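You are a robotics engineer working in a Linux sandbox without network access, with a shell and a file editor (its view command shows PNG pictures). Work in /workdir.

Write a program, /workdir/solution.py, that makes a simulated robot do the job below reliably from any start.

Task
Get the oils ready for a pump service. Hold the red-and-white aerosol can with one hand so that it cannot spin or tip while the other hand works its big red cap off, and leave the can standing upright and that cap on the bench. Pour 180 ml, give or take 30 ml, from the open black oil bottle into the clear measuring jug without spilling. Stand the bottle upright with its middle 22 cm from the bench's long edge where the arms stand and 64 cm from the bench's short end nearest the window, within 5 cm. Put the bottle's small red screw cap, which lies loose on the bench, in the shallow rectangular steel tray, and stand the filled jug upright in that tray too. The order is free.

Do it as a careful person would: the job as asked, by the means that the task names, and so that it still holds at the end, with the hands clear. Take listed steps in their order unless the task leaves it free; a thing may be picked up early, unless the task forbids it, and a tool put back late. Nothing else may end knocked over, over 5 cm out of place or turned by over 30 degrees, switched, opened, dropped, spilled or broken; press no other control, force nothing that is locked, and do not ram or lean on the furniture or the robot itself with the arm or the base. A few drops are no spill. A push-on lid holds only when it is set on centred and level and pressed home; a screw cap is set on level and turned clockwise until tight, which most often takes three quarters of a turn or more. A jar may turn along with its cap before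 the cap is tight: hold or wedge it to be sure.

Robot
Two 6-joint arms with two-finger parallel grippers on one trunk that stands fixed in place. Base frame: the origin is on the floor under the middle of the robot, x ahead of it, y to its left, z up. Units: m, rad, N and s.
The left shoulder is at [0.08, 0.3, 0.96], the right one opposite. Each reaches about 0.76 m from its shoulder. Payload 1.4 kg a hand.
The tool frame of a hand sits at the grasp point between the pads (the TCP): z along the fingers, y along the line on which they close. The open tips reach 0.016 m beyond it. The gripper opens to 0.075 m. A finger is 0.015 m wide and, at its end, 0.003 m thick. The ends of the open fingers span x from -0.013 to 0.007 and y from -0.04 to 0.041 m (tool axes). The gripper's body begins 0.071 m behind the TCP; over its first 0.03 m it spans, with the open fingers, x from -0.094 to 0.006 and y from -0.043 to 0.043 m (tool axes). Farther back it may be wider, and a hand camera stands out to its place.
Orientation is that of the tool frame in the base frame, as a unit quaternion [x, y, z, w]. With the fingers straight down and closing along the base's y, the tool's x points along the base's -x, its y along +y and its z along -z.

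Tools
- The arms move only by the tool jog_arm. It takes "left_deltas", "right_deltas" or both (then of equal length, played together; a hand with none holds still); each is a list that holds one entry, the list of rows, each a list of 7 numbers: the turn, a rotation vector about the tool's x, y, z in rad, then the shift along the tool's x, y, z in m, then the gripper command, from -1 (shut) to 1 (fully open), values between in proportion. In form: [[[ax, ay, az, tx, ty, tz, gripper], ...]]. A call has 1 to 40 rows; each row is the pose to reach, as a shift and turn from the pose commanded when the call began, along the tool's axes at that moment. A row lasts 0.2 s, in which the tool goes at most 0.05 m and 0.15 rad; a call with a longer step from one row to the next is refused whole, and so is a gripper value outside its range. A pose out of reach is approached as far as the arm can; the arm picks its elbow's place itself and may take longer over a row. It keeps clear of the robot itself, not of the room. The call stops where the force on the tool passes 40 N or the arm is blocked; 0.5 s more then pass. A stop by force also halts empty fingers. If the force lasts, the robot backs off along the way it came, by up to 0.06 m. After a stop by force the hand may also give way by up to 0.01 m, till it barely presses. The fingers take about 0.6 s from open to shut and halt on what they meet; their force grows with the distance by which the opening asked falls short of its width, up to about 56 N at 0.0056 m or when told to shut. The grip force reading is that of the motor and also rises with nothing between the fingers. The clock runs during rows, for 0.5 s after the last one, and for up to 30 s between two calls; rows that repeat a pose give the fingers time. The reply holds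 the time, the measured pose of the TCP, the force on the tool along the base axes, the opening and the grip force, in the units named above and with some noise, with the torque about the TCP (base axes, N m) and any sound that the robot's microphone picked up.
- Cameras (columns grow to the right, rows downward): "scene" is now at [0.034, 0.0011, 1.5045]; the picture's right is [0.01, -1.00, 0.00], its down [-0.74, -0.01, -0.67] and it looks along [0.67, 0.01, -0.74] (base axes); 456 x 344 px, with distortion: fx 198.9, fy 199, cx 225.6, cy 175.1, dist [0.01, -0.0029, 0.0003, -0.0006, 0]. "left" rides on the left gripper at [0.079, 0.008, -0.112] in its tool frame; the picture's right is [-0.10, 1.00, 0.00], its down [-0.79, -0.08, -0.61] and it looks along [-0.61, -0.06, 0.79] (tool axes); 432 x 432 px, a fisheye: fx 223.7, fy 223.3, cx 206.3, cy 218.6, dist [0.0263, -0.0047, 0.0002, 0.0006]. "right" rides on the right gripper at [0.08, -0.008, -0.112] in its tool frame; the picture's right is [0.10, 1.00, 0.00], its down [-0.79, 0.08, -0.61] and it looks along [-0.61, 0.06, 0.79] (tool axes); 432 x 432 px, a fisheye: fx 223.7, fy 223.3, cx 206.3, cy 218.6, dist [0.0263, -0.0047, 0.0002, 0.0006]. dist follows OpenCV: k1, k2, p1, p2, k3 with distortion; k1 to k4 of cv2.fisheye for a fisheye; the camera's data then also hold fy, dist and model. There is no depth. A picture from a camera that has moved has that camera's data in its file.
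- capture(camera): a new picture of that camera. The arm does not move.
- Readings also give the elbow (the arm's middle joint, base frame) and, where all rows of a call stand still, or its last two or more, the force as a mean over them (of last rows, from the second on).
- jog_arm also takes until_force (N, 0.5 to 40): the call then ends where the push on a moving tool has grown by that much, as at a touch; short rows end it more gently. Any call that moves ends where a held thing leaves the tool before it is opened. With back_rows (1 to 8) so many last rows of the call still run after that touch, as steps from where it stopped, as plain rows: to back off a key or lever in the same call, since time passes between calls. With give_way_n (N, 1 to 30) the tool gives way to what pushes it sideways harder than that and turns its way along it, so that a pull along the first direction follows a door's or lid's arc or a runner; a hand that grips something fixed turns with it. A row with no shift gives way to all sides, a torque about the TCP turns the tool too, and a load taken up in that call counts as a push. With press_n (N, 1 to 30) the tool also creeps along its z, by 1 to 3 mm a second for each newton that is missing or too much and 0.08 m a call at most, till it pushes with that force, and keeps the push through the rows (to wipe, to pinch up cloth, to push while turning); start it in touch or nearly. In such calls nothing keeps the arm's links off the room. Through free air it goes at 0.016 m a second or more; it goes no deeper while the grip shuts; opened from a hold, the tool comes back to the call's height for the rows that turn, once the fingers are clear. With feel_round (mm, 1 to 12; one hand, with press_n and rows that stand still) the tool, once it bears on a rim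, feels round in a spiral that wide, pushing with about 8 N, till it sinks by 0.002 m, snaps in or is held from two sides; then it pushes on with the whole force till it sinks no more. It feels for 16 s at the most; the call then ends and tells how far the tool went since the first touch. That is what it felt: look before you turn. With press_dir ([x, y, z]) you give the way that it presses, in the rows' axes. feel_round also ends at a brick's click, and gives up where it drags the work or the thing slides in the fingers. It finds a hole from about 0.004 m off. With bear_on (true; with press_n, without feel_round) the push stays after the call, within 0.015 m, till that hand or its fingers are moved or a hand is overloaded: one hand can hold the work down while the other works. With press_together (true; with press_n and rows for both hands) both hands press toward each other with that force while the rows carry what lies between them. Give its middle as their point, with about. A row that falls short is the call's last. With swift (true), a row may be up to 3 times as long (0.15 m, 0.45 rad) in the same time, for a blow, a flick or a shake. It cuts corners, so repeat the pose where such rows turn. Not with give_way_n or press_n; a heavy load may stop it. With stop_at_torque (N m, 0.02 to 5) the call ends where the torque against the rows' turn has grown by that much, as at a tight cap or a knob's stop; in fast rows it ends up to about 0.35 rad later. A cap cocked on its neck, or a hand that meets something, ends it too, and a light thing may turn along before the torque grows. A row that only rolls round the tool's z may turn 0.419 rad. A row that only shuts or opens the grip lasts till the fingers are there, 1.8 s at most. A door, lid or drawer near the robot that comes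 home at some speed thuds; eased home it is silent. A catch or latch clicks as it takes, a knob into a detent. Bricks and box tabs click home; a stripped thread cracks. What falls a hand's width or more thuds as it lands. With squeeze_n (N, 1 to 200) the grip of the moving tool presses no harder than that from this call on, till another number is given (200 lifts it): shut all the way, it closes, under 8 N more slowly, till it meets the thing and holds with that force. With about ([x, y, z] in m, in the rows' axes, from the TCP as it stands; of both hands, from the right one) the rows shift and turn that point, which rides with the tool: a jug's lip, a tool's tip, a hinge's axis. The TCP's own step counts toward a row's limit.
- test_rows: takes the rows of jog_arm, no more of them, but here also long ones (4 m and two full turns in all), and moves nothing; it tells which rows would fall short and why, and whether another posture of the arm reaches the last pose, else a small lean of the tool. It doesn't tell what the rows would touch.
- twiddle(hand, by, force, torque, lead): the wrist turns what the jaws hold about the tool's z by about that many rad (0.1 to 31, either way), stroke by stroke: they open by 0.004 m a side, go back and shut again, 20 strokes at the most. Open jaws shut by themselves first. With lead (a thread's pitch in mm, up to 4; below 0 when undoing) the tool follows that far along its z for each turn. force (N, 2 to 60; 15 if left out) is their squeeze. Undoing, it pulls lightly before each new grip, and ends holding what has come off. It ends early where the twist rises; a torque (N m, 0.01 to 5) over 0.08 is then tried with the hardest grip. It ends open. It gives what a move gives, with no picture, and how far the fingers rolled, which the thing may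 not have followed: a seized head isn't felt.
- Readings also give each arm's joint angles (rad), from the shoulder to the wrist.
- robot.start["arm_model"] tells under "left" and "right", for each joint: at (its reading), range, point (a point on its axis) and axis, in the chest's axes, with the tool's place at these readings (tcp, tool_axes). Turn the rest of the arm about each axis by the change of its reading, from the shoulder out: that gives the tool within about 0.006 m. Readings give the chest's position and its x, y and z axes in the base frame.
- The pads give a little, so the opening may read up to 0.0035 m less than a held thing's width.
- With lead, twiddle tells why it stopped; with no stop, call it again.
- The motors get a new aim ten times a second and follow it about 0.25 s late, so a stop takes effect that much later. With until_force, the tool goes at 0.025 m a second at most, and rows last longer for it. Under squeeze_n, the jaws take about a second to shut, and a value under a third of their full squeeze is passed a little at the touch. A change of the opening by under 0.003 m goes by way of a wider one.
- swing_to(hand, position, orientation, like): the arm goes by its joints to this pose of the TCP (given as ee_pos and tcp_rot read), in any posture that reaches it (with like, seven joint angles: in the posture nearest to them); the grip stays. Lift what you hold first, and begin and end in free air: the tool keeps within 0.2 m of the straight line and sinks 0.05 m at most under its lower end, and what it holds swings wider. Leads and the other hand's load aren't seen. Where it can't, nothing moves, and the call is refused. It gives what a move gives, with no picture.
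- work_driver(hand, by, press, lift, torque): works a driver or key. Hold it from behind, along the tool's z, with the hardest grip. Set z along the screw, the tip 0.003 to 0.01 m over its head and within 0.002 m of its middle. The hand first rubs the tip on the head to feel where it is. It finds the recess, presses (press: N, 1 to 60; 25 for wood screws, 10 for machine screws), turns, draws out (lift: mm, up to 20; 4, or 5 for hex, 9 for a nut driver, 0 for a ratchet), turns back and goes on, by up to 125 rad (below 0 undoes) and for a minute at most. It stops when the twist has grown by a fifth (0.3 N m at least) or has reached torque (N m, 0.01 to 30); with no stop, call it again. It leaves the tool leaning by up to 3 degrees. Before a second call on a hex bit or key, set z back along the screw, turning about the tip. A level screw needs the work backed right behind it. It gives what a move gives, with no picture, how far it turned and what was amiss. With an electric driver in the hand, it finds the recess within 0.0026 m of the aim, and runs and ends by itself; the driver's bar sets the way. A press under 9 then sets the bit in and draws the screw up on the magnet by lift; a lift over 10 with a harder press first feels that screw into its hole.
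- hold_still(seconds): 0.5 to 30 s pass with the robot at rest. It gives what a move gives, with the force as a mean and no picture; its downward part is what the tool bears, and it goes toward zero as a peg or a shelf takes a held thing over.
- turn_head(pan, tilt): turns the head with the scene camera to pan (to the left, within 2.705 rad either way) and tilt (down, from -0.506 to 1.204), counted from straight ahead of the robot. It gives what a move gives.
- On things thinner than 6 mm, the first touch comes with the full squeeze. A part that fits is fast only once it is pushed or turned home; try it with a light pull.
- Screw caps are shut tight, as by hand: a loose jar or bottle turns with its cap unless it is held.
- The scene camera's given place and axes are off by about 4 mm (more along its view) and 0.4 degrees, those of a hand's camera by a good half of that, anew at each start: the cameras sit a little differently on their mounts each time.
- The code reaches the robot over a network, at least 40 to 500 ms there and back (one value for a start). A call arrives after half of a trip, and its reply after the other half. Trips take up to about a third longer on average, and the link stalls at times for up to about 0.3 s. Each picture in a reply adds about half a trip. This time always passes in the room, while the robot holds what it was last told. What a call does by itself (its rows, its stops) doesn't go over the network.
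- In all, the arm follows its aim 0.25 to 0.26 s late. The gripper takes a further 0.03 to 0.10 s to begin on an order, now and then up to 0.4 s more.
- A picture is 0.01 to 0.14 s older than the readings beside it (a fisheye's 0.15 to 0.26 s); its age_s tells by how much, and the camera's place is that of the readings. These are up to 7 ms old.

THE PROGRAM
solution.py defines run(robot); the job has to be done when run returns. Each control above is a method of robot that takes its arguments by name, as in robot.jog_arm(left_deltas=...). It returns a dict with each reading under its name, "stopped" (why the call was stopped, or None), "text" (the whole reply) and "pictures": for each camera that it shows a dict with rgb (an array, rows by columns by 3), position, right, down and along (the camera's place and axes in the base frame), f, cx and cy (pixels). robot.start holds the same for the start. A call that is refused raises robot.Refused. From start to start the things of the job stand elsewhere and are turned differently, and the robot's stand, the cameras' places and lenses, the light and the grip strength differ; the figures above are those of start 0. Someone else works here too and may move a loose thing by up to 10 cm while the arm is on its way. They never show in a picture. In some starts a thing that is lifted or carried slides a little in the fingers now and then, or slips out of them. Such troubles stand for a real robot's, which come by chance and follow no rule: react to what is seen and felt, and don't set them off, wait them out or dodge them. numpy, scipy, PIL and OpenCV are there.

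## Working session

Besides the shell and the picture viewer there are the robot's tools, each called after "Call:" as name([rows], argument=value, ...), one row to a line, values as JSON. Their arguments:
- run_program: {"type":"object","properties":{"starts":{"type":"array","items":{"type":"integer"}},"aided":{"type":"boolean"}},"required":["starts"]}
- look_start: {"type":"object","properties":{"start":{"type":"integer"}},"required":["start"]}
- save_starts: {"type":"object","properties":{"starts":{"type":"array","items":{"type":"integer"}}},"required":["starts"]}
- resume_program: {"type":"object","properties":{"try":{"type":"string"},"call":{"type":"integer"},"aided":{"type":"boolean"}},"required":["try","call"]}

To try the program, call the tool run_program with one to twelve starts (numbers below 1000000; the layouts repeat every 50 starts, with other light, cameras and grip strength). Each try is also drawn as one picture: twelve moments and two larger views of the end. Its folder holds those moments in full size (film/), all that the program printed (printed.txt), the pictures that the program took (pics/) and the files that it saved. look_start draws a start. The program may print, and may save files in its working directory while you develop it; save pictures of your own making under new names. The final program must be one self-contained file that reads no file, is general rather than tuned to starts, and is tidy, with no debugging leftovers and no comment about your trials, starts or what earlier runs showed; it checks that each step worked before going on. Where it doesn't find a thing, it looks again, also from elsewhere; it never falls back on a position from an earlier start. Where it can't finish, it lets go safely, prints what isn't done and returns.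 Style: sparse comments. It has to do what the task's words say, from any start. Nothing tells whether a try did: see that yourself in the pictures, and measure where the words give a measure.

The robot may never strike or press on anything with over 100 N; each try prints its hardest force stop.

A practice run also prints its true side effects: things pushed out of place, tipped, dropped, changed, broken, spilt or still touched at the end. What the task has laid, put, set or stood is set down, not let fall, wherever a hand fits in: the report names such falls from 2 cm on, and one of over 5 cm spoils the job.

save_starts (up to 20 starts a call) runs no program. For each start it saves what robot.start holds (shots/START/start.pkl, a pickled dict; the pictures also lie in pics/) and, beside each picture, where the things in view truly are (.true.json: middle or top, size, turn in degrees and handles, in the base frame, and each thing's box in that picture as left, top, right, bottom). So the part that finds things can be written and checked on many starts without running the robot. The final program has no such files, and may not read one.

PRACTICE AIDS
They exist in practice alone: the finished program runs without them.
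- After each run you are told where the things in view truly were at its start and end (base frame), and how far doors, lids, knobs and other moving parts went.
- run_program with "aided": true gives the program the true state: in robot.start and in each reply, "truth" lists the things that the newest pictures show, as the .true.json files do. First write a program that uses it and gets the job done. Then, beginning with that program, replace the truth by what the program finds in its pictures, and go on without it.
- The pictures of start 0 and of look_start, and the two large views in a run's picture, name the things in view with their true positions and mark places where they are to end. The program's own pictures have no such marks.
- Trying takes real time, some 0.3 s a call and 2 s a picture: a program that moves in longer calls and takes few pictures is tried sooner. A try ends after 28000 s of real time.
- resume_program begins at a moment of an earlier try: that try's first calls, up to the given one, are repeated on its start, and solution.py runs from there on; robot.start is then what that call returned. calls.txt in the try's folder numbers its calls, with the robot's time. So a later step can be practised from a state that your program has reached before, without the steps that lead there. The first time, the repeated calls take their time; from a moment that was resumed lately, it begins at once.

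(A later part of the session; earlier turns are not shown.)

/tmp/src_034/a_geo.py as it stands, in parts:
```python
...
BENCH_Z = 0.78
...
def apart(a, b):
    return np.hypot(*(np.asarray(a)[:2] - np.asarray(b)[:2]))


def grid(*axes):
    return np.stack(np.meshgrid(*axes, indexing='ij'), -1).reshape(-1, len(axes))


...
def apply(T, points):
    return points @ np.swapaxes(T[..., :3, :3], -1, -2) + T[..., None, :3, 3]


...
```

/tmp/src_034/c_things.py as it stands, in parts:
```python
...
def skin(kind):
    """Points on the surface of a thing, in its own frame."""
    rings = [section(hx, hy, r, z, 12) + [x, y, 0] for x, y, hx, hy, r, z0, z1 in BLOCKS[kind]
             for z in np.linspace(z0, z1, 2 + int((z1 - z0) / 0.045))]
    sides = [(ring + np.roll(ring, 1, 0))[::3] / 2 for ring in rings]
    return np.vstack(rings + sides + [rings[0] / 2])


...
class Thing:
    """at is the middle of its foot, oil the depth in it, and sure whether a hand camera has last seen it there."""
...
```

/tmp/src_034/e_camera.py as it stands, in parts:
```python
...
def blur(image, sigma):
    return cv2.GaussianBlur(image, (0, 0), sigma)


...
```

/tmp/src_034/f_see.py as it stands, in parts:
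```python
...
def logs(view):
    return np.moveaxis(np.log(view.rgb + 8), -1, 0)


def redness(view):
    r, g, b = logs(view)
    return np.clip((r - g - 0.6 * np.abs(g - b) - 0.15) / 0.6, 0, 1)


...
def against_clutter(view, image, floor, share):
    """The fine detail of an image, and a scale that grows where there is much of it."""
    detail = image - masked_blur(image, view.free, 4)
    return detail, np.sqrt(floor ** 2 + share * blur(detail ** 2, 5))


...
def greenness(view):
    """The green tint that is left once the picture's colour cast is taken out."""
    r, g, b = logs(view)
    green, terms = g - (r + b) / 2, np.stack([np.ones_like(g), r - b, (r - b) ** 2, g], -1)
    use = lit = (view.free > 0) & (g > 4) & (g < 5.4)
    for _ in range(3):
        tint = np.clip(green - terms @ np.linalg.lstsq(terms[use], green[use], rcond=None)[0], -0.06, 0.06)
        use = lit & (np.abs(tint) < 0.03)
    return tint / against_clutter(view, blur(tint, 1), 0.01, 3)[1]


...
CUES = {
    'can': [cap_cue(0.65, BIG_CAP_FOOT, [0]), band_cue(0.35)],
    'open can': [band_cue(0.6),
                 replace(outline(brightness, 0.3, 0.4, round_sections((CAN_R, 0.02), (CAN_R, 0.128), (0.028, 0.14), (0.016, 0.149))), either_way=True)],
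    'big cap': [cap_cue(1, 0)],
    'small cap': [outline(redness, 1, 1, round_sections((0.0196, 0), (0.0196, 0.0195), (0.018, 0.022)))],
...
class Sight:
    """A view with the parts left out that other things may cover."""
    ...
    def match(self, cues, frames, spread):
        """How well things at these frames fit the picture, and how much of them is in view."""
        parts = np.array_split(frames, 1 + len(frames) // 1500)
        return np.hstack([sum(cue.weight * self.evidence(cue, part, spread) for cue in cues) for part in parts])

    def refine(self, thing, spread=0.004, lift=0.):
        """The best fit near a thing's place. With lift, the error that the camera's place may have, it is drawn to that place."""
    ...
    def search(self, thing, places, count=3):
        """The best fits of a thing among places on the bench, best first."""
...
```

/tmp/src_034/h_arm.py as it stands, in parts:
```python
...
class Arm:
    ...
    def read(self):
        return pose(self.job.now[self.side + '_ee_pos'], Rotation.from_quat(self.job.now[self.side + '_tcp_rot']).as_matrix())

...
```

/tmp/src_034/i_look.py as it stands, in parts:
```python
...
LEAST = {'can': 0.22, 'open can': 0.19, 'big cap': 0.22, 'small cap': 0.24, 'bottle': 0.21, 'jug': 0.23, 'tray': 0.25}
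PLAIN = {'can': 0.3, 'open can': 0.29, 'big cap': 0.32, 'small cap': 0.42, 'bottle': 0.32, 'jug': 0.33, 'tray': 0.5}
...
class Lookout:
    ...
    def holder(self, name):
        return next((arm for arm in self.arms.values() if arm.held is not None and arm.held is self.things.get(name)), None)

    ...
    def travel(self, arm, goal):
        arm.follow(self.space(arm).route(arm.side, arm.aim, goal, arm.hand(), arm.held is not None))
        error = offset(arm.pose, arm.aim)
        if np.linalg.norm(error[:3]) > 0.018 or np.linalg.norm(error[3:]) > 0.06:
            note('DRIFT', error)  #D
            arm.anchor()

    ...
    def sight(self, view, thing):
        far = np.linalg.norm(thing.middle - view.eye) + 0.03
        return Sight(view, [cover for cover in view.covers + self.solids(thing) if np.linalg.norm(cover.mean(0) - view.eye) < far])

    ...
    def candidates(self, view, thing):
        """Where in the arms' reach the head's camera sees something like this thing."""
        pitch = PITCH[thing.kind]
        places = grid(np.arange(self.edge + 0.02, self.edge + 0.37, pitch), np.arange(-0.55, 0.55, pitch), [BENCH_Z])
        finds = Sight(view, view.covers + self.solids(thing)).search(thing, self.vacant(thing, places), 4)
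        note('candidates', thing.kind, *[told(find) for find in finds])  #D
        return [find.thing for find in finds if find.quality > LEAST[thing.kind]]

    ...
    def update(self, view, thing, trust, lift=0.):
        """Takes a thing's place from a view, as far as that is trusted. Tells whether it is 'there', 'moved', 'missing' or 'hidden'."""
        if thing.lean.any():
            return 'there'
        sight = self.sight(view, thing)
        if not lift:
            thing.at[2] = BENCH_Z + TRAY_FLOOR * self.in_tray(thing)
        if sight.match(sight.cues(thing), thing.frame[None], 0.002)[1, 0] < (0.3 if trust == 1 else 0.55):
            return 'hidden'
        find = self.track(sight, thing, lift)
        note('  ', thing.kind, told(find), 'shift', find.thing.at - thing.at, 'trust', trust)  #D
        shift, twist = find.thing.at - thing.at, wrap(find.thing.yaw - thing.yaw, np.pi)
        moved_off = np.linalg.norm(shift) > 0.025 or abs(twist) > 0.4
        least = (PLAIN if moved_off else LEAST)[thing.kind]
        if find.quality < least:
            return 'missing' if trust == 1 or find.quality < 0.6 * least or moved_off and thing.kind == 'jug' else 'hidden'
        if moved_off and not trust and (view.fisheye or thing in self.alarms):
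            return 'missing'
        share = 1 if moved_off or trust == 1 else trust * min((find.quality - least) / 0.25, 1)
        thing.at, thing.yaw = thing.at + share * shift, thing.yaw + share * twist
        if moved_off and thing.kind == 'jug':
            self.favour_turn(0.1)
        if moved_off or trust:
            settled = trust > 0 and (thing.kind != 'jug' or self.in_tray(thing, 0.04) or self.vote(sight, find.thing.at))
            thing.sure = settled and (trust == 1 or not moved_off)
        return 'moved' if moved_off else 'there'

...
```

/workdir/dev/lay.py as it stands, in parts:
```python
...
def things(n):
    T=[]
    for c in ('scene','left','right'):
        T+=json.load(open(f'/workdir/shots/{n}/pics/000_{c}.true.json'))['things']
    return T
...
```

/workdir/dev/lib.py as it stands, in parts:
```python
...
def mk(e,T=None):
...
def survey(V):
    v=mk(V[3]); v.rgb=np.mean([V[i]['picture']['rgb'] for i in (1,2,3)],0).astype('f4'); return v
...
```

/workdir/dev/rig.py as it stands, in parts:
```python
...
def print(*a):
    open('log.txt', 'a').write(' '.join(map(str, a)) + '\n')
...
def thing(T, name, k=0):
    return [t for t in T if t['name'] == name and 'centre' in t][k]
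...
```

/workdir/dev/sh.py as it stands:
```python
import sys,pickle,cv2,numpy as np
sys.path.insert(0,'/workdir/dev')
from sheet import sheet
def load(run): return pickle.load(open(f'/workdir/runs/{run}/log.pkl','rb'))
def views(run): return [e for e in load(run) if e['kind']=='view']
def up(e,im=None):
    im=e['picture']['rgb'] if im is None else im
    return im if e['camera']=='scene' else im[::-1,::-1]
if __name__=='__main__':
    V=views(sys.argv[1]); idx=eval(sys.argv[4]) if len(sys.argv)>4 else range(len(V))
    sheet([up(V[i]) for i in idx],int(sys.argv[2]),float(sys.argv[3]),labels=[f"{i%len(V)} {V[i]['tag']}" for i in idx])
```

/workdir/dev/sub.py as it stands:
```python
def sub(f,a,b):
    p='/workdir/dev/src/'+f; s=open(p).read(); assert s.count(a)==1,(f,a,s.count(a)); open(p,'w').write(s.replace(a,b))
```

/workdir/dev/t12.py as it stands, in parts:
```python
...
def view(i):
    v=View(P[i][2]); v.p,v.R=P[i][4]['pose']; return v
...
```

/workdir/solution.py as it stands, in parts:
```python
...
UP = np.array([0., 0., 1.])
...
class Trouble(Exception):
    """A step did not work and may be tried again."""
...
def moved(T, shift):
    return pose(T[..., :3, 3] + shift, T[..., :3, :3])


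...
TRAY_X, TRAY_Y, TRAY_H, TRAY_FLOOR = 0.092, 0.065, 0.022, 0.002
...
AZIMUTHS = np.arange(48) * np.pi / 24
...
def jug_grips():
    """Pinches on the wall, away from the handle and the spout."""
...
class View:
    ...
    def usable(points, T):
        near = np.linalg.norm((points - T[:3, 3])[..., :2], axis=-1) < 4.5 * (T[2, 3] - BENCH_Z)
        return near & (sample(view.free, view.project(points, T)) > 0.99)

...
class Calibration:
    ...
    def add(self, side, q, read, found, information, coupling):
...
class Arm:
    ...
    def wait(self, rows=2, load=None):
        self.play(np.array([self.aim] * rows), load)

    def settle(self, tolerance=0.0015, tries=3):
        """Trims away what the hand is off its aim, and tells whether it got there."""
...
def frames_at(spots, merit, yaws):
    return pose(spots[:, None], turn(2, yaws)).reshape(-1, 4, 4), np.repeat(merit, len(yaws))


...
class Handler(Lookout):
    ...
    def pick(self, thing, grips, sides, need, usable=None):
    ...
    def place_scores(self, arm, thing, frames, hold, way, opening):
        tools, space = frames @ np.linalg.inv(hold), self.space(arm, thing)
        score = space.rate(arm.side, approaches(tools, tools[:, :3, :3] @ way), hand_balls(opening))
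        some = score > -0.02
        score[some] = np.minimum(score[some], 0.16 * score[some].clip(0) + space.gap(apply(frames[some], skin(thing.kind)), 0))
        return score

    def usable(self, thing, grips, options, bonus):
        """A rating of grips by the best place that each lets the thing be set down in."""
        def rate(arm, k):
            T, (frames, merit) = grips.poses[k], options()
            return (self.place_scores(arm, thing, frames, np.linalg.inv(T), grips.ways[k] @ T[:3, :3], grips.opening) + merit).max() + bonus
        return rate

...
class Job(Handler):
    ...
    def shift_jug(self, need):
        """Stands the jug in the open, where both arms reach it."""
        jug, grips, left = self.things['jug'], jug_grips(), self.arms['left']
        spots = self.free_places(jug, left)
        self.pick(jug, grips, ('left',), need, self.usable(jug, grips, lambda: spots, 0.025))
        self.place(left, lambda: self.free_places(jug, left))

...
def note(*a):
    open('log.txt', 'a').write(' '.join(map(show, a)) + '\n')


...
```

View /workdir/v/a.png

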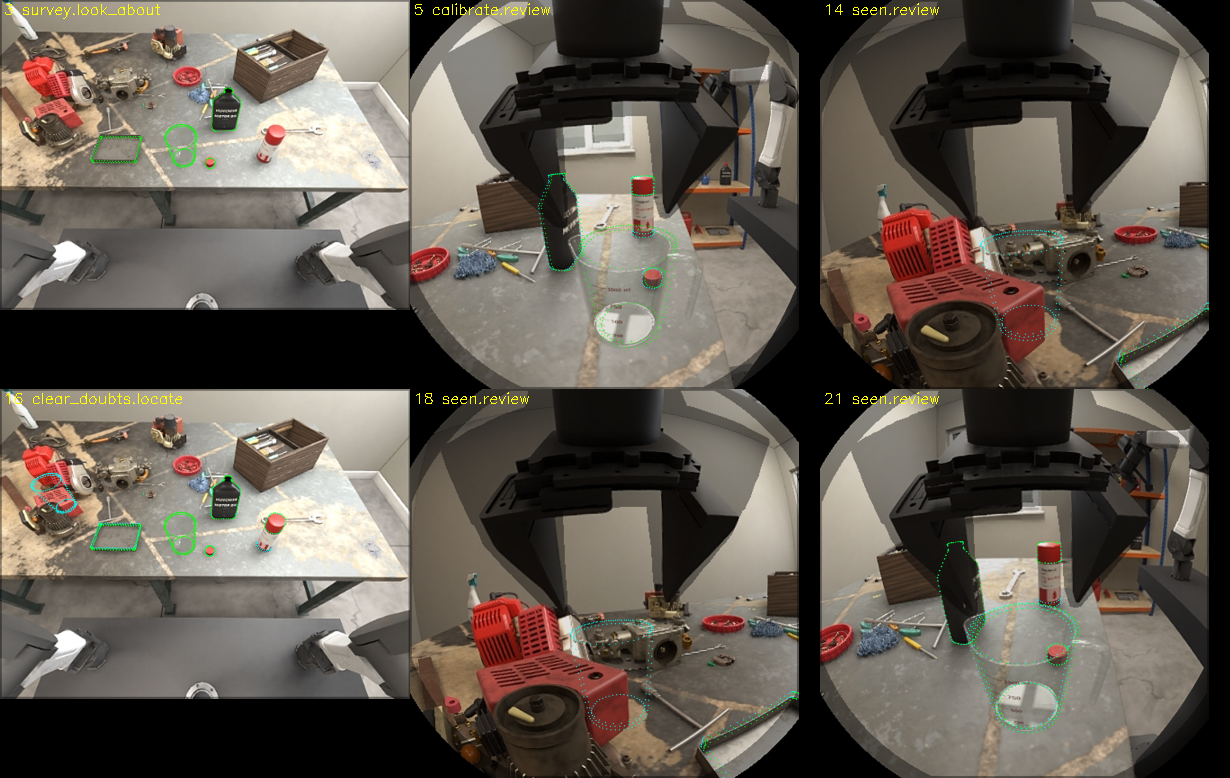

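```bash
cd /workdir; export OMP_NUM_THREADS=1 OPENBLAS_NUM_THREADS=1; cat > dev/jugfar.py <<'EOF'
exec(open('/workdir/dev/lib.py').read())
plain=greenness
def green2(view):
    r, g, b = logs(view)
    green, terms = g - (r + b) / 2, np.stack([np.ones_like(g), r - b, (r - b) ** 2, g], -1)
    grey = cv2.dilate(redness(view), np.ones((3, 3))) < 0.1
    use = lit = (view.free > 0) & (g > 4) & (g < 5.4) & grey
    for _ in range(3):
        tint = np.clip(green - terms @ np.linalg.lstsq(terms[use], green[use], rcond=None)[0], -0.06, 0.06) * grey
        use = lit & (np.abs(tint) < 0.03)
    return tint / against_clutter(view, blur(tint, 1), 0.01, 3)[1]
for run in sys.argv[1:]:
    run=run.split('/')[-1]; V=views(run); out=[]; t=V[3]['truth']; edge=t['edge']
    for fn in (plain,green2):
        CUES['jug'][1].channel=fn
        v=survey(V); others=[Thing(k,*V[4]['things'][k][1:3]) for k in ('can','bottle','small cap')]
        s=Sight(v,v.covers+[apply(o.frame,skin(o.kind)) for o in others])
        pl=grid(np.arange(edge+.02,edge+.37,.004),np.arange(-.55,.55,.004),[BENCH_Z])
        F=s.search(Thing('jug',pl[0]),pl,4)
        good=[f.quality for f in F if apart(f.thing.at,t['jug'])<.025]; bad=[(f.quality,*f.thing.at[:2]) for f in F if apart(f.thing.at,t['jug'])>=.025]
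        b=max(bad,default=(0,0,0)); out.append('%.2f vs %.2f (%.2f %.2f)'%(max(good,default=0),b[0],b[1]-edge,b[2]))
    print(run,*out,sep=' | ',flush=True)
EOF
(python dev/jugfar.py runs/034_* runs/032_* > /tmp/a.txt &  python dev/jugfar.py runs/033_* runs/031_* > /tmp/b.txt; wait); cat /tmp/a.txt /tmp/b.txt | sed 's/_start/:/'
```

```text
034:0 | 0.40 vs 0.33 (0.37 0.55) | 0.40 vs 0.23 (0.19 0.47)
034:13 | 0.43 vs 0.27 (0.26 0.42) | 0.43 vs 0.26 (0.26 0.42)
034:16 | 0.45 vs 0.28 (0.36 -0.33) | 0.45 vs 0.29 (0.36 -0.33)
034:2 | 0.47 vs 0.26 (0.31 0.53) | 0.46 vs 0.23 (0.10 0.34)
034:24 | 0.47 vs 0.41 (0.38 0.56) | 0.47 vs 0.28 (0.36 -0.37)
034:27 | 0.50 vs 0.29 (0.14 0.48) | 0.49 vs 0.25 (0.14 0.48)
034:28 | 0.51 vs 0.38 (0.37 0.55) | 0.50 vs 0.23 (0.30 0.11)
034:31 | 0.35 vs 0.25 (0.18 -0.40) | 0.34 vs 0.24 (0.18 -0.40)
034:32 | 0.49 vs 0.35 (0.38 0.55) | 0.49 vs 0.26 (0.36 -0.38)
034:33 | 0.43 vs 0.35 (0.36 0.55) | 0.44 vs 0.22 (0.14 0.53)
034:34 | 0.40 vs 0.26 (0.30 0.54) | 0.41 vs 0.24 (0.25 0.43)
034:35 | 0.48 vs 0.27 (0.36 -0.34) | 0.48 vs 0.28 (0.36 -0.34)
032:10 | 0.41 vs 0.41 (0.37 0.55) | 0.41 vs 0.28 (0.35 -0.38)
032:11 | 0.43 vs 0.29 (0.17 0.55) | 0.43 vs 0.25 (0.35 -0.42)
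032:14 | 0.50 vs 0.26 (0.37 -0.33) | 0.49 vs 0.27 (0.37 -0.33)
032:15 | 0.39 vs 0.29 (0.33 0.54) | 0.40 vs 0.25 (0.37 -0.33)
032:17 | 0.47 vs 0.37 (0.36 0.49) | 0.47 vs 0.24 (0.34 -0.51)
032:18 | 0.34 vs 0.37 (0.38 0.56) | 0.35 vs 0.25 (0.37 -0.38)
032:3 | 0.55 vs 0.37 (0.37 0.55) | 0.55 vs 0.27 (0.35 -0.37)
032:36 | 0.49 vs 0.28 (0.25 0.51) | 0.49 vs 0.27 (0.33 0.03)
032:4 | 0.46 vs 0.29 (0.20 0.55) | 0.47 vs 0.25 (0.20 0.54)
032:6 | 0.50 vs 0.37 (0.38 0.54) | 0.51 vs 0.25 (0.36 -0.40)
032:7 | 0.50 vs 0.31 (0.20 0.55) | 0.50 vs 0.26 (0.20 0.54)
032:8 | 0.57 vs 0.36 (0.37 0.50) | 0.58 vs 0.26 (0.19 0.54)
033:14 | 0.48 vs 0.26 (0.36 -0.33) | 0.47 vs 0.27 (0.36 -0.33)
033:15 | 0.39 vs 0.29 (0.33 0.54) | 0.40 vs 0.25 (0.20 0.41)
033:19 | 0.53 vs 0.27 (0.24 0.18) | 0.52 vs 0.25 (0.18 -0.41)
033:20 | 0.46 vs 0.28 (0.14 0.48) | 0.47 vs 0.26 (0.36 -0.33)
033:22 | 0.43 vs 0.39 (0.38 0.55) | 0.42 vs 0.25 (0.35 -0.38)
033:25 | 0.47 vs 0.25 (0.24 0.07) | 0.47 vs 0.26 (0.24 0.07)
033:26 | 0.42 vs 0.28 (0.31 0.54) | 0.42 vs 0.26 (0.35 -0.32)
033:28 | 0.51 vs 0.38 (0.37 0.55) | 0.51 vs 0.23 (0.30 0.11)
033:29 | 0.42 vs 0.32 (0.19 0.54) | 0.43 vs 0.28 (0.19 0.54)
033:3 | 0.55 vs 0.36 (0.37 0.55) | 0.56 vs 0.28 (0.35 -0.37)
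033:30 | 0.55 vs 0.38 (0.38 0.55) | 0.56 vs 0.26 (0.32 0.48)
033:32 | 0.49 vs 0.35 (0.38 0.55) | 0.49 vs 0.27 (0.36 -0.38)
031:1 | 0.49 vs 0.26 (0.36 -0.33) | 0.48 vs 0.27 (0.36 -0.34)
031:12 | 0.34 vs 0.37 (0.37 0.51) | 0.34 vs 0.29 (0.18 0.54)
031:21 | 0.38 vs 0.25 (0.36 -0.38) | 0.37 vs 0.26 (0.36 -0.38)
031:23 | 0.45 vs 0.36 (0.37 0.50) | 0.46 vs 0.28 (0.19 0.54)
031:36 | 0.48 vs 0.27 (0.22 0.19) | 0.48 vs 0.27 (0.22 0.19)
031:4 | 0.48 vs 0.30 (0.20 0.55) | 0.49 vs 0.25 (0.20 0.54)
031:55 | 0.54 vs 0.38 (0.38 0.55) | 0.54 vs 0.23 (0.28 0.55)
031:59 | 0.38 vs 0.22 (0.14 -0.50) | 0.38 vs 0.25 (0.25 0.47)
```

```bash
cd /workdir; export OMP_NUM_THREADS=1 OPENBLAS_NUM_THREADS=1; cat > /tmp/e2.py <<'EOF'
import sys; sys.path.insert(0,'dev')
from sub import sub
sub('f_see.py','''    """The green tint that is left once the picture's colour cast is taken out."""''','''    """The green tint that is left once the picture's colour cast is taken out; red things show none."""''')
sub('f_see.py','''    use = lit = (view.free > 0) & (g > 4) & (g < 5.4)
''','''    plain = cv2.dilate(redness(view), np.ones((3, 3))) < 0.1
    use = lit = plain & (view.free > 0) & (g > 4) & (g < 5.4)
''')
sub('f_see.py','''tint = np.clip(green - terms''','''tint = plain * np.clip(green - terms''')
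sub('i_look.py','''        return [find.thing for find in finds if find.quality > LEAST[thing.kind]]''','''        finds.sort(key=lambda find: 0.1 * abs(find.thing.at[1]) - find.score)
        return [find.thing for find in finds if find.quality > LEAST[thing.kind]]''')
EOF
python /tmp/e2.py
cat > dev/falsemove.py <<'EOF'
exec(open('/workdir/dev/lib.py').read())
import re
for run in sys.argv[1:]:
    run=run.split('/')[-1]; L=[l for l in open(f'/workdir/runs/{run}/log.txt') if not l.startswith('   ~')]; V=None
    for l in L:
        if l.startswith('view '): i=int(l.split()[1])
        m=re.match(r'   (bottle|can|open can|tray|small cap|big cap|jug) ([\d.]+)/([\d.]+)<(\S+) (\S+) .*shift \[(\S+) (\S+) .*trust (\S+)',l)
        if m and np.hypot(float(m[6]),float(m[7]))>25 and float(m[2])>=PLAIN[m[1]]:
            V=V or views(run); e=V[i]; k=m[1].replace('open ',''); th=Thing(*e['things'][k]); v=mk(e)
            others=[Thing(*t) for n,t in e['things'].items() if n not in (k,'jug','tray') and t[0] not in [a['held'] for a in e['arms'].values()]]
            s=sight(v,th.at,others); f=s.refine(th,.006)
            print(run,i,e['camera'],m[1],'trust',m[8],'far',m[2],m[3],'near %.2f'%f.quality,'FALSE' if np.hypot(float(m[4]),float(m[5]))>20 else 'true')
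EOF
python dev/falsemove.py runs/03[1-4]_* | sed 's/_start/:/' | sort -k4,4 -k12,12 | cut -c1-100
```

```text
032:14 47 left big cap trust 0 far 0.39 0.76 near 0.39 FALSE
032:14 51 left big cap trust 0 far 0.40 0.81 near 0.40 FALSE
032:14 49 right big cap trust 1 far 0.54 1.00 near 0.54 true
031:36 114 right bottle trust 0 far 0.44 0.71 near 0.26 FALSE
031:36 118 right bottle trust 0 far 0.45 0.71 near 0.27 FALSE
031:36 122 right bottle trust 0 far 0.45 0.74 near 0.26 FALSE
031:36 126 right bottle trust 0 far 0.46 0.74 near 0.29 FALSE
031:36 130 right bottle trust 0 far 0.45 0.74 near 0.29 FALSE
031:36 134 right bottle trust 0 far 0.45 0.77 near 0.27 FALSE
031:36 138 right bottle trust 0 far 0.45 0.77 near 0.30 FALSE
031:36 142 right bottle trust 0 far 0.45 0.77 near 0.31 FALSE
031:36 146 right bottle trust 0 far 0.45 0.77 near 0.30 FALSE
031:36 150 right bottle trust 0 far 0.46 0.77 near 0.29 FALSE
031:36 154 right bottle trust 0 far 0.46 0.77 near 0.29 FALSE
031:36 158 right bottle trust 0 far 0.45 0.77 near 0.29 FALSE
031:36 162 right bottle trust 0 far 0.45 0.77 near 0.29 FALSE
031:36 166 right bottle trust 0 far 0.45 0.77 near 0.29 FALSE
031:36 170 right bottle trust 0 far 0.46 0.77 near 0.29 FALSE
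031:36 174 right bottle trust 0 far 0.45 0.77 near 0.29 FALSE
031:36 178 right bottle trust 0 far 0.44 0.77 near 0.27 FALSE
031:36 182 right bottle trust 0 far 0.46 0.77 near 0.28 FALSE
031:36 186 right bottle trust 0 far 0.45 0.77 near 0.28 FALSE
031:36 190 right bottle trust 0 far 0.45 0.77 near 0.28 FALSE
031:36 194 right bottle trust 0 far 0.45 0.77 near 0.27 FALSE
031:36 198 right bottle trust 0 far 0.45 0.77 near 0.27 FALSE
031:36 202 right bottle trust 0 far 0.45 0.77 near 0.28 FALSE
031:36 206 right bottle trust 0 far 0.46 0.77 near 0.28 FALSE
032:15 73 left bottle trust 0 far 0.40 0.85 near 0.34 FALSE
032:17 10 right bottle trust 0.5 far 0.32 0.74 near 0.27 FALSE
032:17 66 left bottle trust 0 far 0.56 0.60 near 0.56 FALSE
032:17 70 left bottle trust 0 far 0.55 0.61 near 0.55 FALSE
032:36 108 right bottle trust 0 far 0.43 0.65 near 0.22 FALSE
032:36 112 right bottle trust 0 far 0.44 0.65 near 0.25 FALSE
032:6 10 right bottle trust 0.5 far 0.40 0.61 near 0.31 FALSE
032:6 11 right bottle trust 0.5 far 0.45 0.76 near 0.45 FALSE
033:15 120 left bottle trust 0.5 far 0.39 0.58 near 0.33 FALSE
033:15 65 right bottle trust 1 far 0.41 1.00 near 0.41 FALSE
034:27 62 left bottle trust 0.5 far 0.45 0.79 near 0.31 FALSE
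034:27 65 left bottle trust 0.5 far 0.45 0.79 near 0.32 FALSE
031:36 116 left bottle trust 1 far 0.53 1.00 near 0.04 true
031:36 120 left bottle trust 1 far 0.53 1.00 near 0.04 true
031:36 124 left bottle trust 1 far 0.52 1.00 near 0.04 true
031:36 128 left bottle trust 1 far 0.51 1.00 near 0.03 true
031:36 132 left bottle trust 1 far 0.52 1.00 near 0.01 true
031:36 136 left bottle trust 1 far 0.52 1.00 near 0.03 true
031:36 140 left bottle trust 1 far 0.51 1.00 near 0.03 true
031:36 144 left bottle trust 1 far 0.51 1.00 near 0.04 true
031:36 148 left bottle trust 1 far 0.52 1.00 near 0.04 true
031:36 152 left bottle trust 1 far 0.51 1.00 near 0.01 true
031:36 156 left bottle trust 1 far 0.52 1.00 near 0.01 true
031:36 160 left bottle trust 1 far 0.52 1.00 near 0.04 true
031:36 164 left bottle trust 1 far 0.51 1.00 near 0.01 true
031:36 168 left bottle trust 1 far 0.52 1.00 near -0.01 true
031:36 172 left bottle trust 1 far 0.51 1.00 near 0.04 true
031:36 176 left bottle trust 1 far 0.51 1.00 near 0.04 true
031:36 180 left bottle trust 1 far 0.52 1.00 near 0.01 true
031:36 184 left bottle trust 1 far 0.51 1.00 near 0.02 true
031:36 188 left bottle trust 1 far 0.52 1.00 near 0.02 true
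031:36 192 left bottle trust 1 far 0.52 1.00 near 0.04 true
031:36 196 left bottle trust 1 far 0.52 1.00 near 0.01 true
031:36 200 left bottle trust 1 far 0.52 1.00 near 0.01 true
031:36 204 left bottle trust 1 far 0.51 1.00 near 0.01 true
031:36 208 left bottle trust 1 far 0.52 1.00 near 0.01 true
032:15 75 right bottle trust 1 far 0.40 1.00 near 0.40 true
032:17 11 right bottle trust 0.5 far 0.39 0.58 near 0.39 true
032:17 68 right bottle trust 1 far 0.37 1.00 near 0.37 true
032:3 75 right bottle trust 1 far 0.36 1.00 near 0.36 true
032:36 110 left bottle trust 1 far 0.55 1.00 near 0.05 true
033:15 122 right bottle trust 1 far 0.47 1.00 near 0.02 true
033:15 66 right bottle trust 1 far 0.34 0.98 near 0.34 true
033:25 107 right bottle trust 0.5 far 0.35 1.00 near 0.35 true
034:27 64 right bottle trust 1 far 0.38 0.91 near 0.14 true
034:27 67 right bottle trust 1 far 0.36 0.93 near 0.15 true
032:3 13 left can trust 0.5 far 0.33 0.82 near 0.33 FALSE
033:3 13 left can trust 0.5 far 0.32 0.82 near 0.32 FALSE
032:3 47 left jug trust 0 far 0.35 0.81 near 0.34 FALSE
032:3 50 left jug trust 0 far 0.35 0.72 near 0.34 FALSE
034:31 14 left jug trust 1 far 0.42 1.00 near 0.12 FALSE
034:31 18 left jug trust 1 far 0.43 1.00 near 0.17 FALSE
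031:12 15 left jug trust 1 far 0.46 0.90 near 0.16 true
031:4 111 left jug trust 1 far 0.35 0.89 near 0.12 true
031:4 90 left jug trust 1 far 0.34 1.00 near 0.14 true
032:3 62 scene jug trust 0 far 0.47 0.74 near 0.13 true
033:30 13 left jug trust 0.5 far 0.52 0.99 near 0.11 true
034:13 13 left jug trust 0.5 far 0.41 0.86 near 0.09 true
034:28 20 scene jug trust 0 far 0.58 0.78 near 0.16 true
032:15 71 right open can trust 1 far 0.35 1.00 near 0.10 true
032:15 69 left open can trust 0 far 0.46 0.82 near 0.46 FALSE
```

```bash
cd /workdir; export OMP_NUM_THREADS=1 OPENBLAS_NUM_THREADS=1; cat > /tmp/e3.py <<'EOF'
import sys; sys.path.insert(0,'dev')
from sub import sub
sub('i_look.py','''        if moved_off and not trust and''','''        if moved_off and trust < 1 and sight.refine(thing, 0.004, 0.004).quality > LEAST[thing.kind] + 0.03:
            return 'hidden'
        if moved_off and not trust and''')
EOF
python /tmp/e3.py; dev/build.sh
cat > dev/hook_rim.py <<'EOF'


DONE = set()
_stow_jug, _fill_jug = Job.stow_jug, Job.fill_jug
def stow_jug(self, need):
    if 'rim' not in DONE:
        jug, tray, grips = self.things['jug'], self.things['tray'], jug_grips()
        rng = np.random.default_rng(int(1e6 * abs(self.robot.start['left_ee_pos'][0] + self.robot.start['right_joint angles'][1])))
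        d = rng.choice([-0.038, -0.028, 0.022, 0.032, 0.04])
        spots = apply(tray.frame, np.array([[x, s * (TRAY_Y + d), 0] for x in (-0.02, 0.02) for s in (-1, 1)]))
        spots = spots[[np.argmin([apart(s, jug.at) - (apart(s, self.things['small cap'].at) > 0.08) for s in spots])]]
        places = lambda: frames_at(spots + 0.022 * UP, np.zeros(1), AZIMUTHS)
        arm = self.holder('jug') or self.pick(jug, grips, ('left',), need, self.usable(jug, grips, places, 0.04))
        DONE.add('rim')
        frames, merit = places()
        frame = frames[self.place_scores(arm, jug, frames, arm.hold, arm.way, arm.clearance).argmax()]
        self.travel(arm, moved(frame @ np.linalg.inv(arm.hold), 0.02 * UP)); arm.settle(0.003)
        note('HOOK rim', d)
        arm.lost = True; arm.opening = 0.075; arm.wait(4, load=0.)
        raise Trouble('hook')
    return _stow_jug(self, need)
def fill_jug(self, need):
    if 'shift' not in DONE:
        DONE.add('shift'); note('HOOK shift'); self.shift_jug(need)
    return _fill_jug(self, need)
Job.stow_jug, Job.fill_jug = stow_jug, fill_jug
EOF
cat dev/hook_rim.py >> solution.py; python -m py_compile solution.py; rm -rf __pycache__
```

```text
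(no output)
```

Call:
run_program(starts=[37,38,39,81,62,68], aided=true)

```text
start 37: the program ran to its end; ended at 1068 s after 552 calls; force stops 0; side effects: jug tipped; spilled 176 ml or g; something was spilt; picture: runs/035_start37/film.png
truly, at the start (base frame, m): penetrating oil can middle [0.461, -0.424, 0.861], turned -75.0 degrees; motor oil bottle middle [0.492, -0.187, 0.891], turned -14.0 degrees; measuring jug middle [0.52, 0.015, 0.852], turned -90.0 degrees; front strip of the bench top [0.465, -0.14, 0.78], turned -90.0 degrees; lid middle [0.45, -0.08, 0.791], turned -90.0 degrees; steel parts tray middle [0.458, 0.221, 0.791], turned -98.0 degrees; steel parts tray top [0.458, 0.221, 0.782], turned -98.0 degrees; lid middle [0.461, -0.424, 0.933], turned -75.0 degrees; short T-spanner middle [0.694, 0.41, 0.786], turned 18.0 degrees; clutch rotor middle [0.575, 0.575, 0.84], turned to -0.0 degrees (shut 0.0, open 360.0); 24 mm spanner middle [0.63, -0.472, 0.787], turned -88.0 degrees; stripped engine middle [0.601, 0.597, 0.844], turned -90.0 degrees; primer bulb middle [0.545, 0.638, 0.873], slid to -0.0 (shut 0.0, open 0.006); loose clutch middle [0.796, 0.221, 0.785], turned -90.0 degrees; choke lever middle [0.587, 0.671, 0.893], turned to 0.0 degrees (shut 0.0, open 60.0)
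truly, at the end (base frame, m): penetrating oil can middle [0.458, -0.422, 0.861], turned -76.0 degrees; motor oil bottle middle [0.561, -0.221, 0.891], turned 22.0 degrees; measuring jug middle [0.304, 0.383, 0.048], turned 95.0 degrees; front strip of the bench top [0.465, -0.14, 0.78], turned -90.0 degrees; lid middle [0.461, 0.266, 0.792], turned 10.0 degrees; steel parts tray middle [0.458, 0.221, 0.791], turned -98.0 degrees; steel parts tray top [0.458, 0.221, 0.782], turned -98.0 degrees
truly, parts that move: clutch rotor turns from 0 (shut) to 360 (open) degrees: -0 at the start, -0 to -0 on the way, -0 at the end; primer bulb slides from 0 (shut) to 6 (open) mm: -0 at the start, -0 to -0 on the way, -0 at the end; choke lever turns from 0 (shut) to 60 (open) degrees: 0 at the start, 0 to 0 on the way, 0 at the end; clutch rotor turns from 0 (shut) to 360 (open) degrees: -0 at the start, -0 to -0 on the way, -0 at the end; clutch drum turns from 0 (shut) to 360 (open) degrees: 0 at the start, 0 to 0 on the way, 0 at the end; clutch rotor turns from 0 (shut) to 360 (open) degrees: 0 at the start, 0 to 0 on the way, 0 at the end
Not done: standing the jug in the tray.
Not seen standing in its place at the end: the jug.
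The jug holds about 180 ml.

start 38: the program ran to its end; ended at 714 s after 410 calls; force stops 0; side effects: none; picture: runs/035_start38/film.png
truly, at the start (base frame, m): penetrating oil can middle [0.491, -0.357, 0.861], turned 65.0 degrees; motor oil bottle middle [0.482, -0.133, 0.891], turned 146.0 degrees; measuring jug middle [0.549, 0.048, 0.852], turned -86.0 degrees; front strip of the bench top [0.465, -0.09, 0.78], turned -90.0 degrees; lid middle [0.45, -0.03, 0.791], turned -90.0 degrees; steel parts tray middle [0.471, 0.273, 0.791], turned -84.0 degrees; steel parts tray top [0.471, 0.273, 0.782], turned -84.0 degrees; lid middle [0.491, -0.357, 0.933], turned 65.0 degrees; short T-spanner middle [0.694, 0.46, 0.786], turned 18.0 degrees; 24 mm spanner middle [0.63, -0.422, 0.787], turned -88.0 degrees; clutch rotor middle [0.575, 0.625, 0.84], turned to -0.0 degrees (shut 0.0, open 360.0); stripped engine middle [0.601, 0.647, 0.844], turned -90.0 degrees; loose clutch middle [0.796, 0.271, 0.785], turned -90.0 degrees; primer bulb middle [0.545, 0.688, 0.873], slid to -0.0 (shut 0.0, open 0.006)
truly, at the end (base frame, m): penetrating oil can middle [0.488, -0.354, 0.861], turned 66.0 degrees; motor oil bottle middle [0.571, -0.177, 0.891], turned 156.0 degrees; measuring jug middle [0.492, 0.227, 0.854], turned -26.0 degrees; front strip of the bench top [0.465, -0.09, 0.78], turned -90.0 degrees; lid middle [0.467, 0.322, 0.792], turned 30.0 degrees; steel parts tray middle [0.471, 0.273, 0.791], turned -84.0 degrees; steel parts tray top [0.471, 0.273, 0.782], turned -84.0 degrees; primer bulb middle [0.545, 0.688, 0.873], slid to -0.0 (shut 0.0, open 0.006)
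truly, parts that move: clutch rotor turns from 0 (shut) to 360 (open) degrees: -0 at the start, -0 to -0 on the way, -0 at the end; primer bulb slides from 0 (shut) to 6 (open) mm: -0 at the start, -0 to -0 on the way, -0 at the end; clutch rotor turns from 0 (shut) to 360 (open) degrees: -0 at the start, -0 to -0 on the way, -0 at the end; clutch drum turns from 0 (shut) to 360 (open) degrees: 0 at the start, 0 to 0 on the way, 0 at the end; choke lever turns from 0 (shut) to 60 (open) degrees: 0 at the start, 0 to 0 on the way, 0 at the end; clutch rotor turns from 0 (shut) to 360 (open) degrees: 0 at the start, 0 to 0 on the way, 0 at the end
The jug holds about 182 ml.

start 39: the program ran to its end; ended at 932 s after 468 calls; force stops 0; side effects: none; picture: runs/035_start39/film.png
truly, at the start (base frame, m): penetrating oil can middle [0.395, -0.15, 0.861], turned 79.0 degrees; motor oil bottle middle [0.525, -0.132, 0.891], turned 81.0 degrees; measuring jug middle [0.527, 0.072, 0.852], turned -174.0 degrees; front strip of the bench top [0.465, -0.09, 0.78], turned -90.0 degrees; lid middle [0.45, -0.03, 0.791], turned -90.0 degrees; steel parts tray middle [0.445, 0.305, 0.791], turned -126.0 degrees; steel parts tray top [0.445, 0.305, 0.782], turned -126.0 degrees; lid middle [0.395, -0.15, 0.933], turned 79.0 degrees; 24 mm spanner middle [0.63, -0.422, 0.787], turned -88.0 degrees; clutch rotor middle [0.575, 0.625, 0.84], turned to -0.0 degrees (shut 0.0, open 360.0); stripped engine middle [0.601, 0.647, 0.844], turned -90.0 degrees; primer bulb middle [0.545, 0.688, 0.873], slid to -0.0 (shut 0.0, open 0.006); loose clutch middle [0.796, 0.271, 0.785], turned -90.0 degrees
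truly, at the end (base frame, m): penetrating oil can middle [0.395, -0.153, 0.861], turned 79.0 degrees; motor oil bottle middle [0.556, -0.175, 0.891], turned 30.0 degrees; measuring jug middle [0.454, 0.331, 0.854], turned 59.0 degrees; front strip of the bench top [0.465, -0.09, 0.78], turned -90.0 degrees; lid middle [0.403, 0.256, 0.792], turned -29.0 degrees; steel parts tray middle [0.444, 0.306, 0.791], turned -127.0 degrees; steel parts tray top [0.444, 0.306, 0.782], turned -127.0 degrees; primer bulb middle [0.545, 0.688, 0.873], slid to -0.0 (shut 0.0, open 0.006)
truly, parts that move: clutch rotor turns from 0 (shut) to 360 (open) degrees: -0 at the start, -0 to -0 on the way, -0 at the end; primer bulb slides from 0 (shut) to 6 (open) mm: -0 at the start, -0 to -0 on the way, -0 at the end; clutch drum turns from 0 (shut) to 360 (open) degrees: 0 at the start, 0 to 0 on the way, 0 at the end; choke lever turns from 0 (shut) to 60 (open) degrees: 0 at the start, 0 to 0 on the way, 0 at the end
Not done: pouring the oil.
The jug holds about 0 ml.

start 81: the program ran to its end; ended at 1152 s after 623 calls; force stops 0; side effects: none; picture: runs/035_start81/film.png
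truly, at the start (base frame, m): penetrating oil can middle [0.484, -0.269, 0.861], turned -165.0 degrees; motor oil bottle middle [0.662, -0.1, 0.891], turned -89.0 degrees; measuring jug middle [0.474, 0.085, 0.852], turned 175.0 degrees; front strip of the bench top [0.465, -0.09, 0.78], turned -90.0 degrees; lid middle [0.45, -0.03, 0.791], turned -90.0 degrees; steel parts tray middle [0.52, 0.376, 0.791], turned 89.0 degrees; steel parts tray top [0.52, 0.376, 0.782], turned 89.0 degrees; lid middle [0.484, -0.269, 0.933], turned -165.0 degrees; short T-spanner middle [0.694, 0.46, 0.786], turned 18.0 degrees; 24 mm spanner middle [0.63, -0.422, 0.787], turned -88.0 degrees; clutch rotor middle [0.575, 0.625, 0.84], turned to -0.0 degrees (shut 0.0, open 360.0); stripped engine middle [0.601, 0.647, 0.844], turned -90.0 degrees; loose clutch middle [0.796, 0.271, 0.785], turned -90.0 degrees; primer bulb middle [0.545, 0.688, 0.873], slid to -0.0 (shut 0.0, open 0.006)
truly, at the end (base frame, m): penetrating oil can middle [0.467, -0.278, 0.861], turned -166.0 degrees; motor oil bottle middle [0.546, -0.176, 0.891], turned 153.0 degrees; measuring jug middle [0.514, 0.406, 0.854], turned 112.0 degrees; front strip of the bench top [0.465, -0.09, 0.78], turned -90.0 degrees; lid middle [0.514, 0.313, 0.792], turned -60.0 degrees; steel parts tray middle [0.52, 0.376, 0.791], turned 89.0 degrees; steel parts tray top [0.52, 0.376, 0.782], turned 89.0 degrees; primer bulb middle [0.545, 0.688, 0.873], slid to -0.0 (shut 0.0, open 0.006)
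truly, parts that move: clutch rotor turns from 0 (shut) to 360 (open) degrees: -0 at the start, -0 to -0 on the way, -0 at the end; primer bulb slides from 0 (shut) to 6 (open) mm: -0 at the start, -0 to -0 on the way, -0 at the end; clutch rotor turns from 0 (shut) to 360 (open) degrees: -0 at the start, -0 to -0 on the way, -0 at the end; clutch drum turns from 0 (shut) to 360 (open) degrees: 0 at the start, 0 to 0 on the way, 0 at the end; clutch rotor turns from 0 (shut) to 360 (open) degrees: 0 at the start, 0 to 0 on the way, 0 at the end; choke lever turns from 0 (shut) to 60 (open) degrees: 0 at the start, 0 to 0 on the way, 0 at the end
The jug holds about 177 ml.

start 62: the program ran to its end; ended at 845 s after 523 calls; force stops 0; side effects: none; picture: runs/035_start62/film.png
truly, at the start (base frame, m): penetrating oil can middle [0.326, -0.291, 0.861], turned 2.0 degrees; motor oil bottle middle [0.431, -0.288, 0.891], turned -84.0 degrees; measuring jug middle [0.4, 0.075, 0.852], turned -169.0 degrees; front strip of the bench top [0.415, -0.14, 0.78], turned -90.0 degrees; lid middle [0.4, -0.08, 0.791], turned -90.0 degrees; steel parts tray middle [0.402, 0.306, 0.791], turned -60.0 degrees; steel parts tray top [0.402, 0.306, 0.782], turned -60.0 degrees; lid middle [0.326, -0.291, 0.933], turned 2.0 degrees; 24 mm spanner middle [0.58, -0.472, 0.787], turned -88.0 degrees; short T-spanner middle [0.644, 0.41, 0.786], turned 18.0 degrees; clutch rotor middle [0.525, 0.575, 0.84], turned to -0.0 degrees (shut 0.0, open 360.0); stripped engine middle [0.551, 0.597, 0.844], turned -90.0 degrees; primer bulb middle [0.495, 0.638, 0.873], slid to -0.0 (shut 0.0, open 0.006); loose clutch middle [0.746, 0.221, 0.785], turned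 -90.0 degrees; choke lever middle [0.537, 0.671, 0.893], turned to 0.0 degrees (shut 0.0, open 60.0); clutch drum middle [0.793, 0.364, 0.825], turned to 0.0 degrees (shut 0.0, open 360.0)
truly, at the end (base frame, m): penetrating oil can middle [0.295, -0.292, 0.861], turned 13.0 degrees; motor oil bottle middle [0.506, -0.236, 0.891], turned -120.0 degrees; measuring jug middle [0.383, 0.34, 0.854], turned 107.0 degrees; front strip of the bench top [0.415, -0.14, 0.78], turned -90.0 degrees; lid middle [0.435, 0.264, 0.792], turned -144.0 degrees; steel parts tray middle [0.401, 0.305, 0.791], turned -60.0 degrees; steel parts tray top [0.401, 0.305, 0.782], turned -60.0 degrees; primer bulb middle [0.495, 0.638, 0.873], slid to -0.0 (shut 0.0, open 0.006); choke lever middle [0.537, 0.671, 0.893], turned to 0.0 degrees (shut 0.0, open 60.0); clutch rotor middle [0.525, 0.575, 0.84], turned to -0.0 degrees (shut 0.0, open 360.0); stripped engine middle [0.551, 0.597, 0.844], turned -90.0 degrees
truly, parts that move: clutch rotor turns from 0 (shut) to 360 (open) degrees: -0 at the start, -0 to -0 on the way, -0 at the end; primer bulb slides from 0 (shut) to 6 (open) mm: -0 at the start, -0 to -0 on the way, -0 at the end; choke lever turns from 0 (shut) to 60 (open) degrees: 0 at the start, 0 to 0 on the way, 0 at the end; clutch drum turns from 0 (shut) to 360 (open) degrees: 0 at the start, 0 to 0 on the way, 0 at the end
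The jug holds about 186 ml.

start 68: the program ran to its end; ended at 1346 s after 755 calls; force stops 0; side effects: jug tipped; spilled 180 ml or g; jug was dropped, not set down; something was spilt; picture: runs/035_start68/film.png
truly, at the start (base frame, m): penetrating oil can middle [0.372, -0.219, 0.861], turned 93.0 degrees; motor oil bottle middle [0.483, -0.174, 0.891], turned -111.0 degrees; measuring jug middle [0.573, 0.083, 0.852], turned -13.0 degrees; front strip of the bench top [0.465, -0.09, 0.78], turned -90.0 degrees; lid middle [0.45, -0.03, 0.791], turned -90.0 degrees; steel parts tray middle [0.487, 0.362, 0.791], turned -114.0 degrees; steel parts tray top [0.487, 0.362, 0.782], turned -114.0 degrees; lid middle [0.372, -0.219, 0.933], turned 93.0 degrees; 24 mm spanner middle [0.63, -0.422, 0.787], turned -88.0 degrees; short T-spanner middle [0.694, 0.46, 0.786], turned 18.0 degrees; clutch rotor middle [0.575, 0.625, 0.84], turned to -0.0 degrees (shut 0.0, open 360.0); long T-spanner middle [0.852, -0.064, 0.796], turned 16.0 degrees; green screwdriver middle [0.905, -0.364, 0.941], turned -58.0 degrees; stripped engine middle [0.601, 0.647, 0.844], turned -90.0 degrees; small screwdriver middle [0.745, -0.001, 0.786], turned 162.0 degrees; 4.5 mm T-handle hex key middle [0.816, -0.082, 0.785], turned -80.0 degrees
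truly, at the end (base frame, m): penetrating oil can middle [0.381, -0.236, 0.861], turned 94.0 degrees; motor oil bottle middle [0.56, -0.182, 0.891], turned 150.0 degrees; measuring jug middle [0.634, 0.302, 0.828], turned 69.0 degrees; front strip of the bench top [0.465, -0.09, 0.78], turned -90.0 degrees; lid middle [0.505, 0.415, 0.792], turned 31.0 degrees; steel parts tray middle [0.487, 0.364, 0.791], turned -114.0 degrees; steel parts tray top [0.487, 0.364, 0.782], turned -114.0 degrees
truly, parts that move: clutch rotor turns from 0 (shut) to 360 (open) degrees: -0 at the start, -0 to -0 on the way, -0 at the end; primer bulb slides from 0 (shut) to 6 (open) mm: -0 at the start, -0 to -0 on the way, -0 at the end; clutch rotor turns from 0 (shut) to 360 (open) degrees: -0 at the start, -0 to -0 on the way, -0 at the end; clutch drum turns from 0 (shut) to 360 (open) degrees: 0 at the start, 0 to 0 on the way, 0 at the end; clutch rotor turns from 0 (shut) to 360 (open) degrees: 0 at the start, 0 to 0 on the way, 0 at the end; choke lever turns from 0 (shut) to 60 (open) degrees: 0 at the start, 0 to 0 on the way, 0 at the end
Not done: standing the jug in the tray.
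Not seen standing in its place at the end: the jug.
The jug holds about 196 ml.
```

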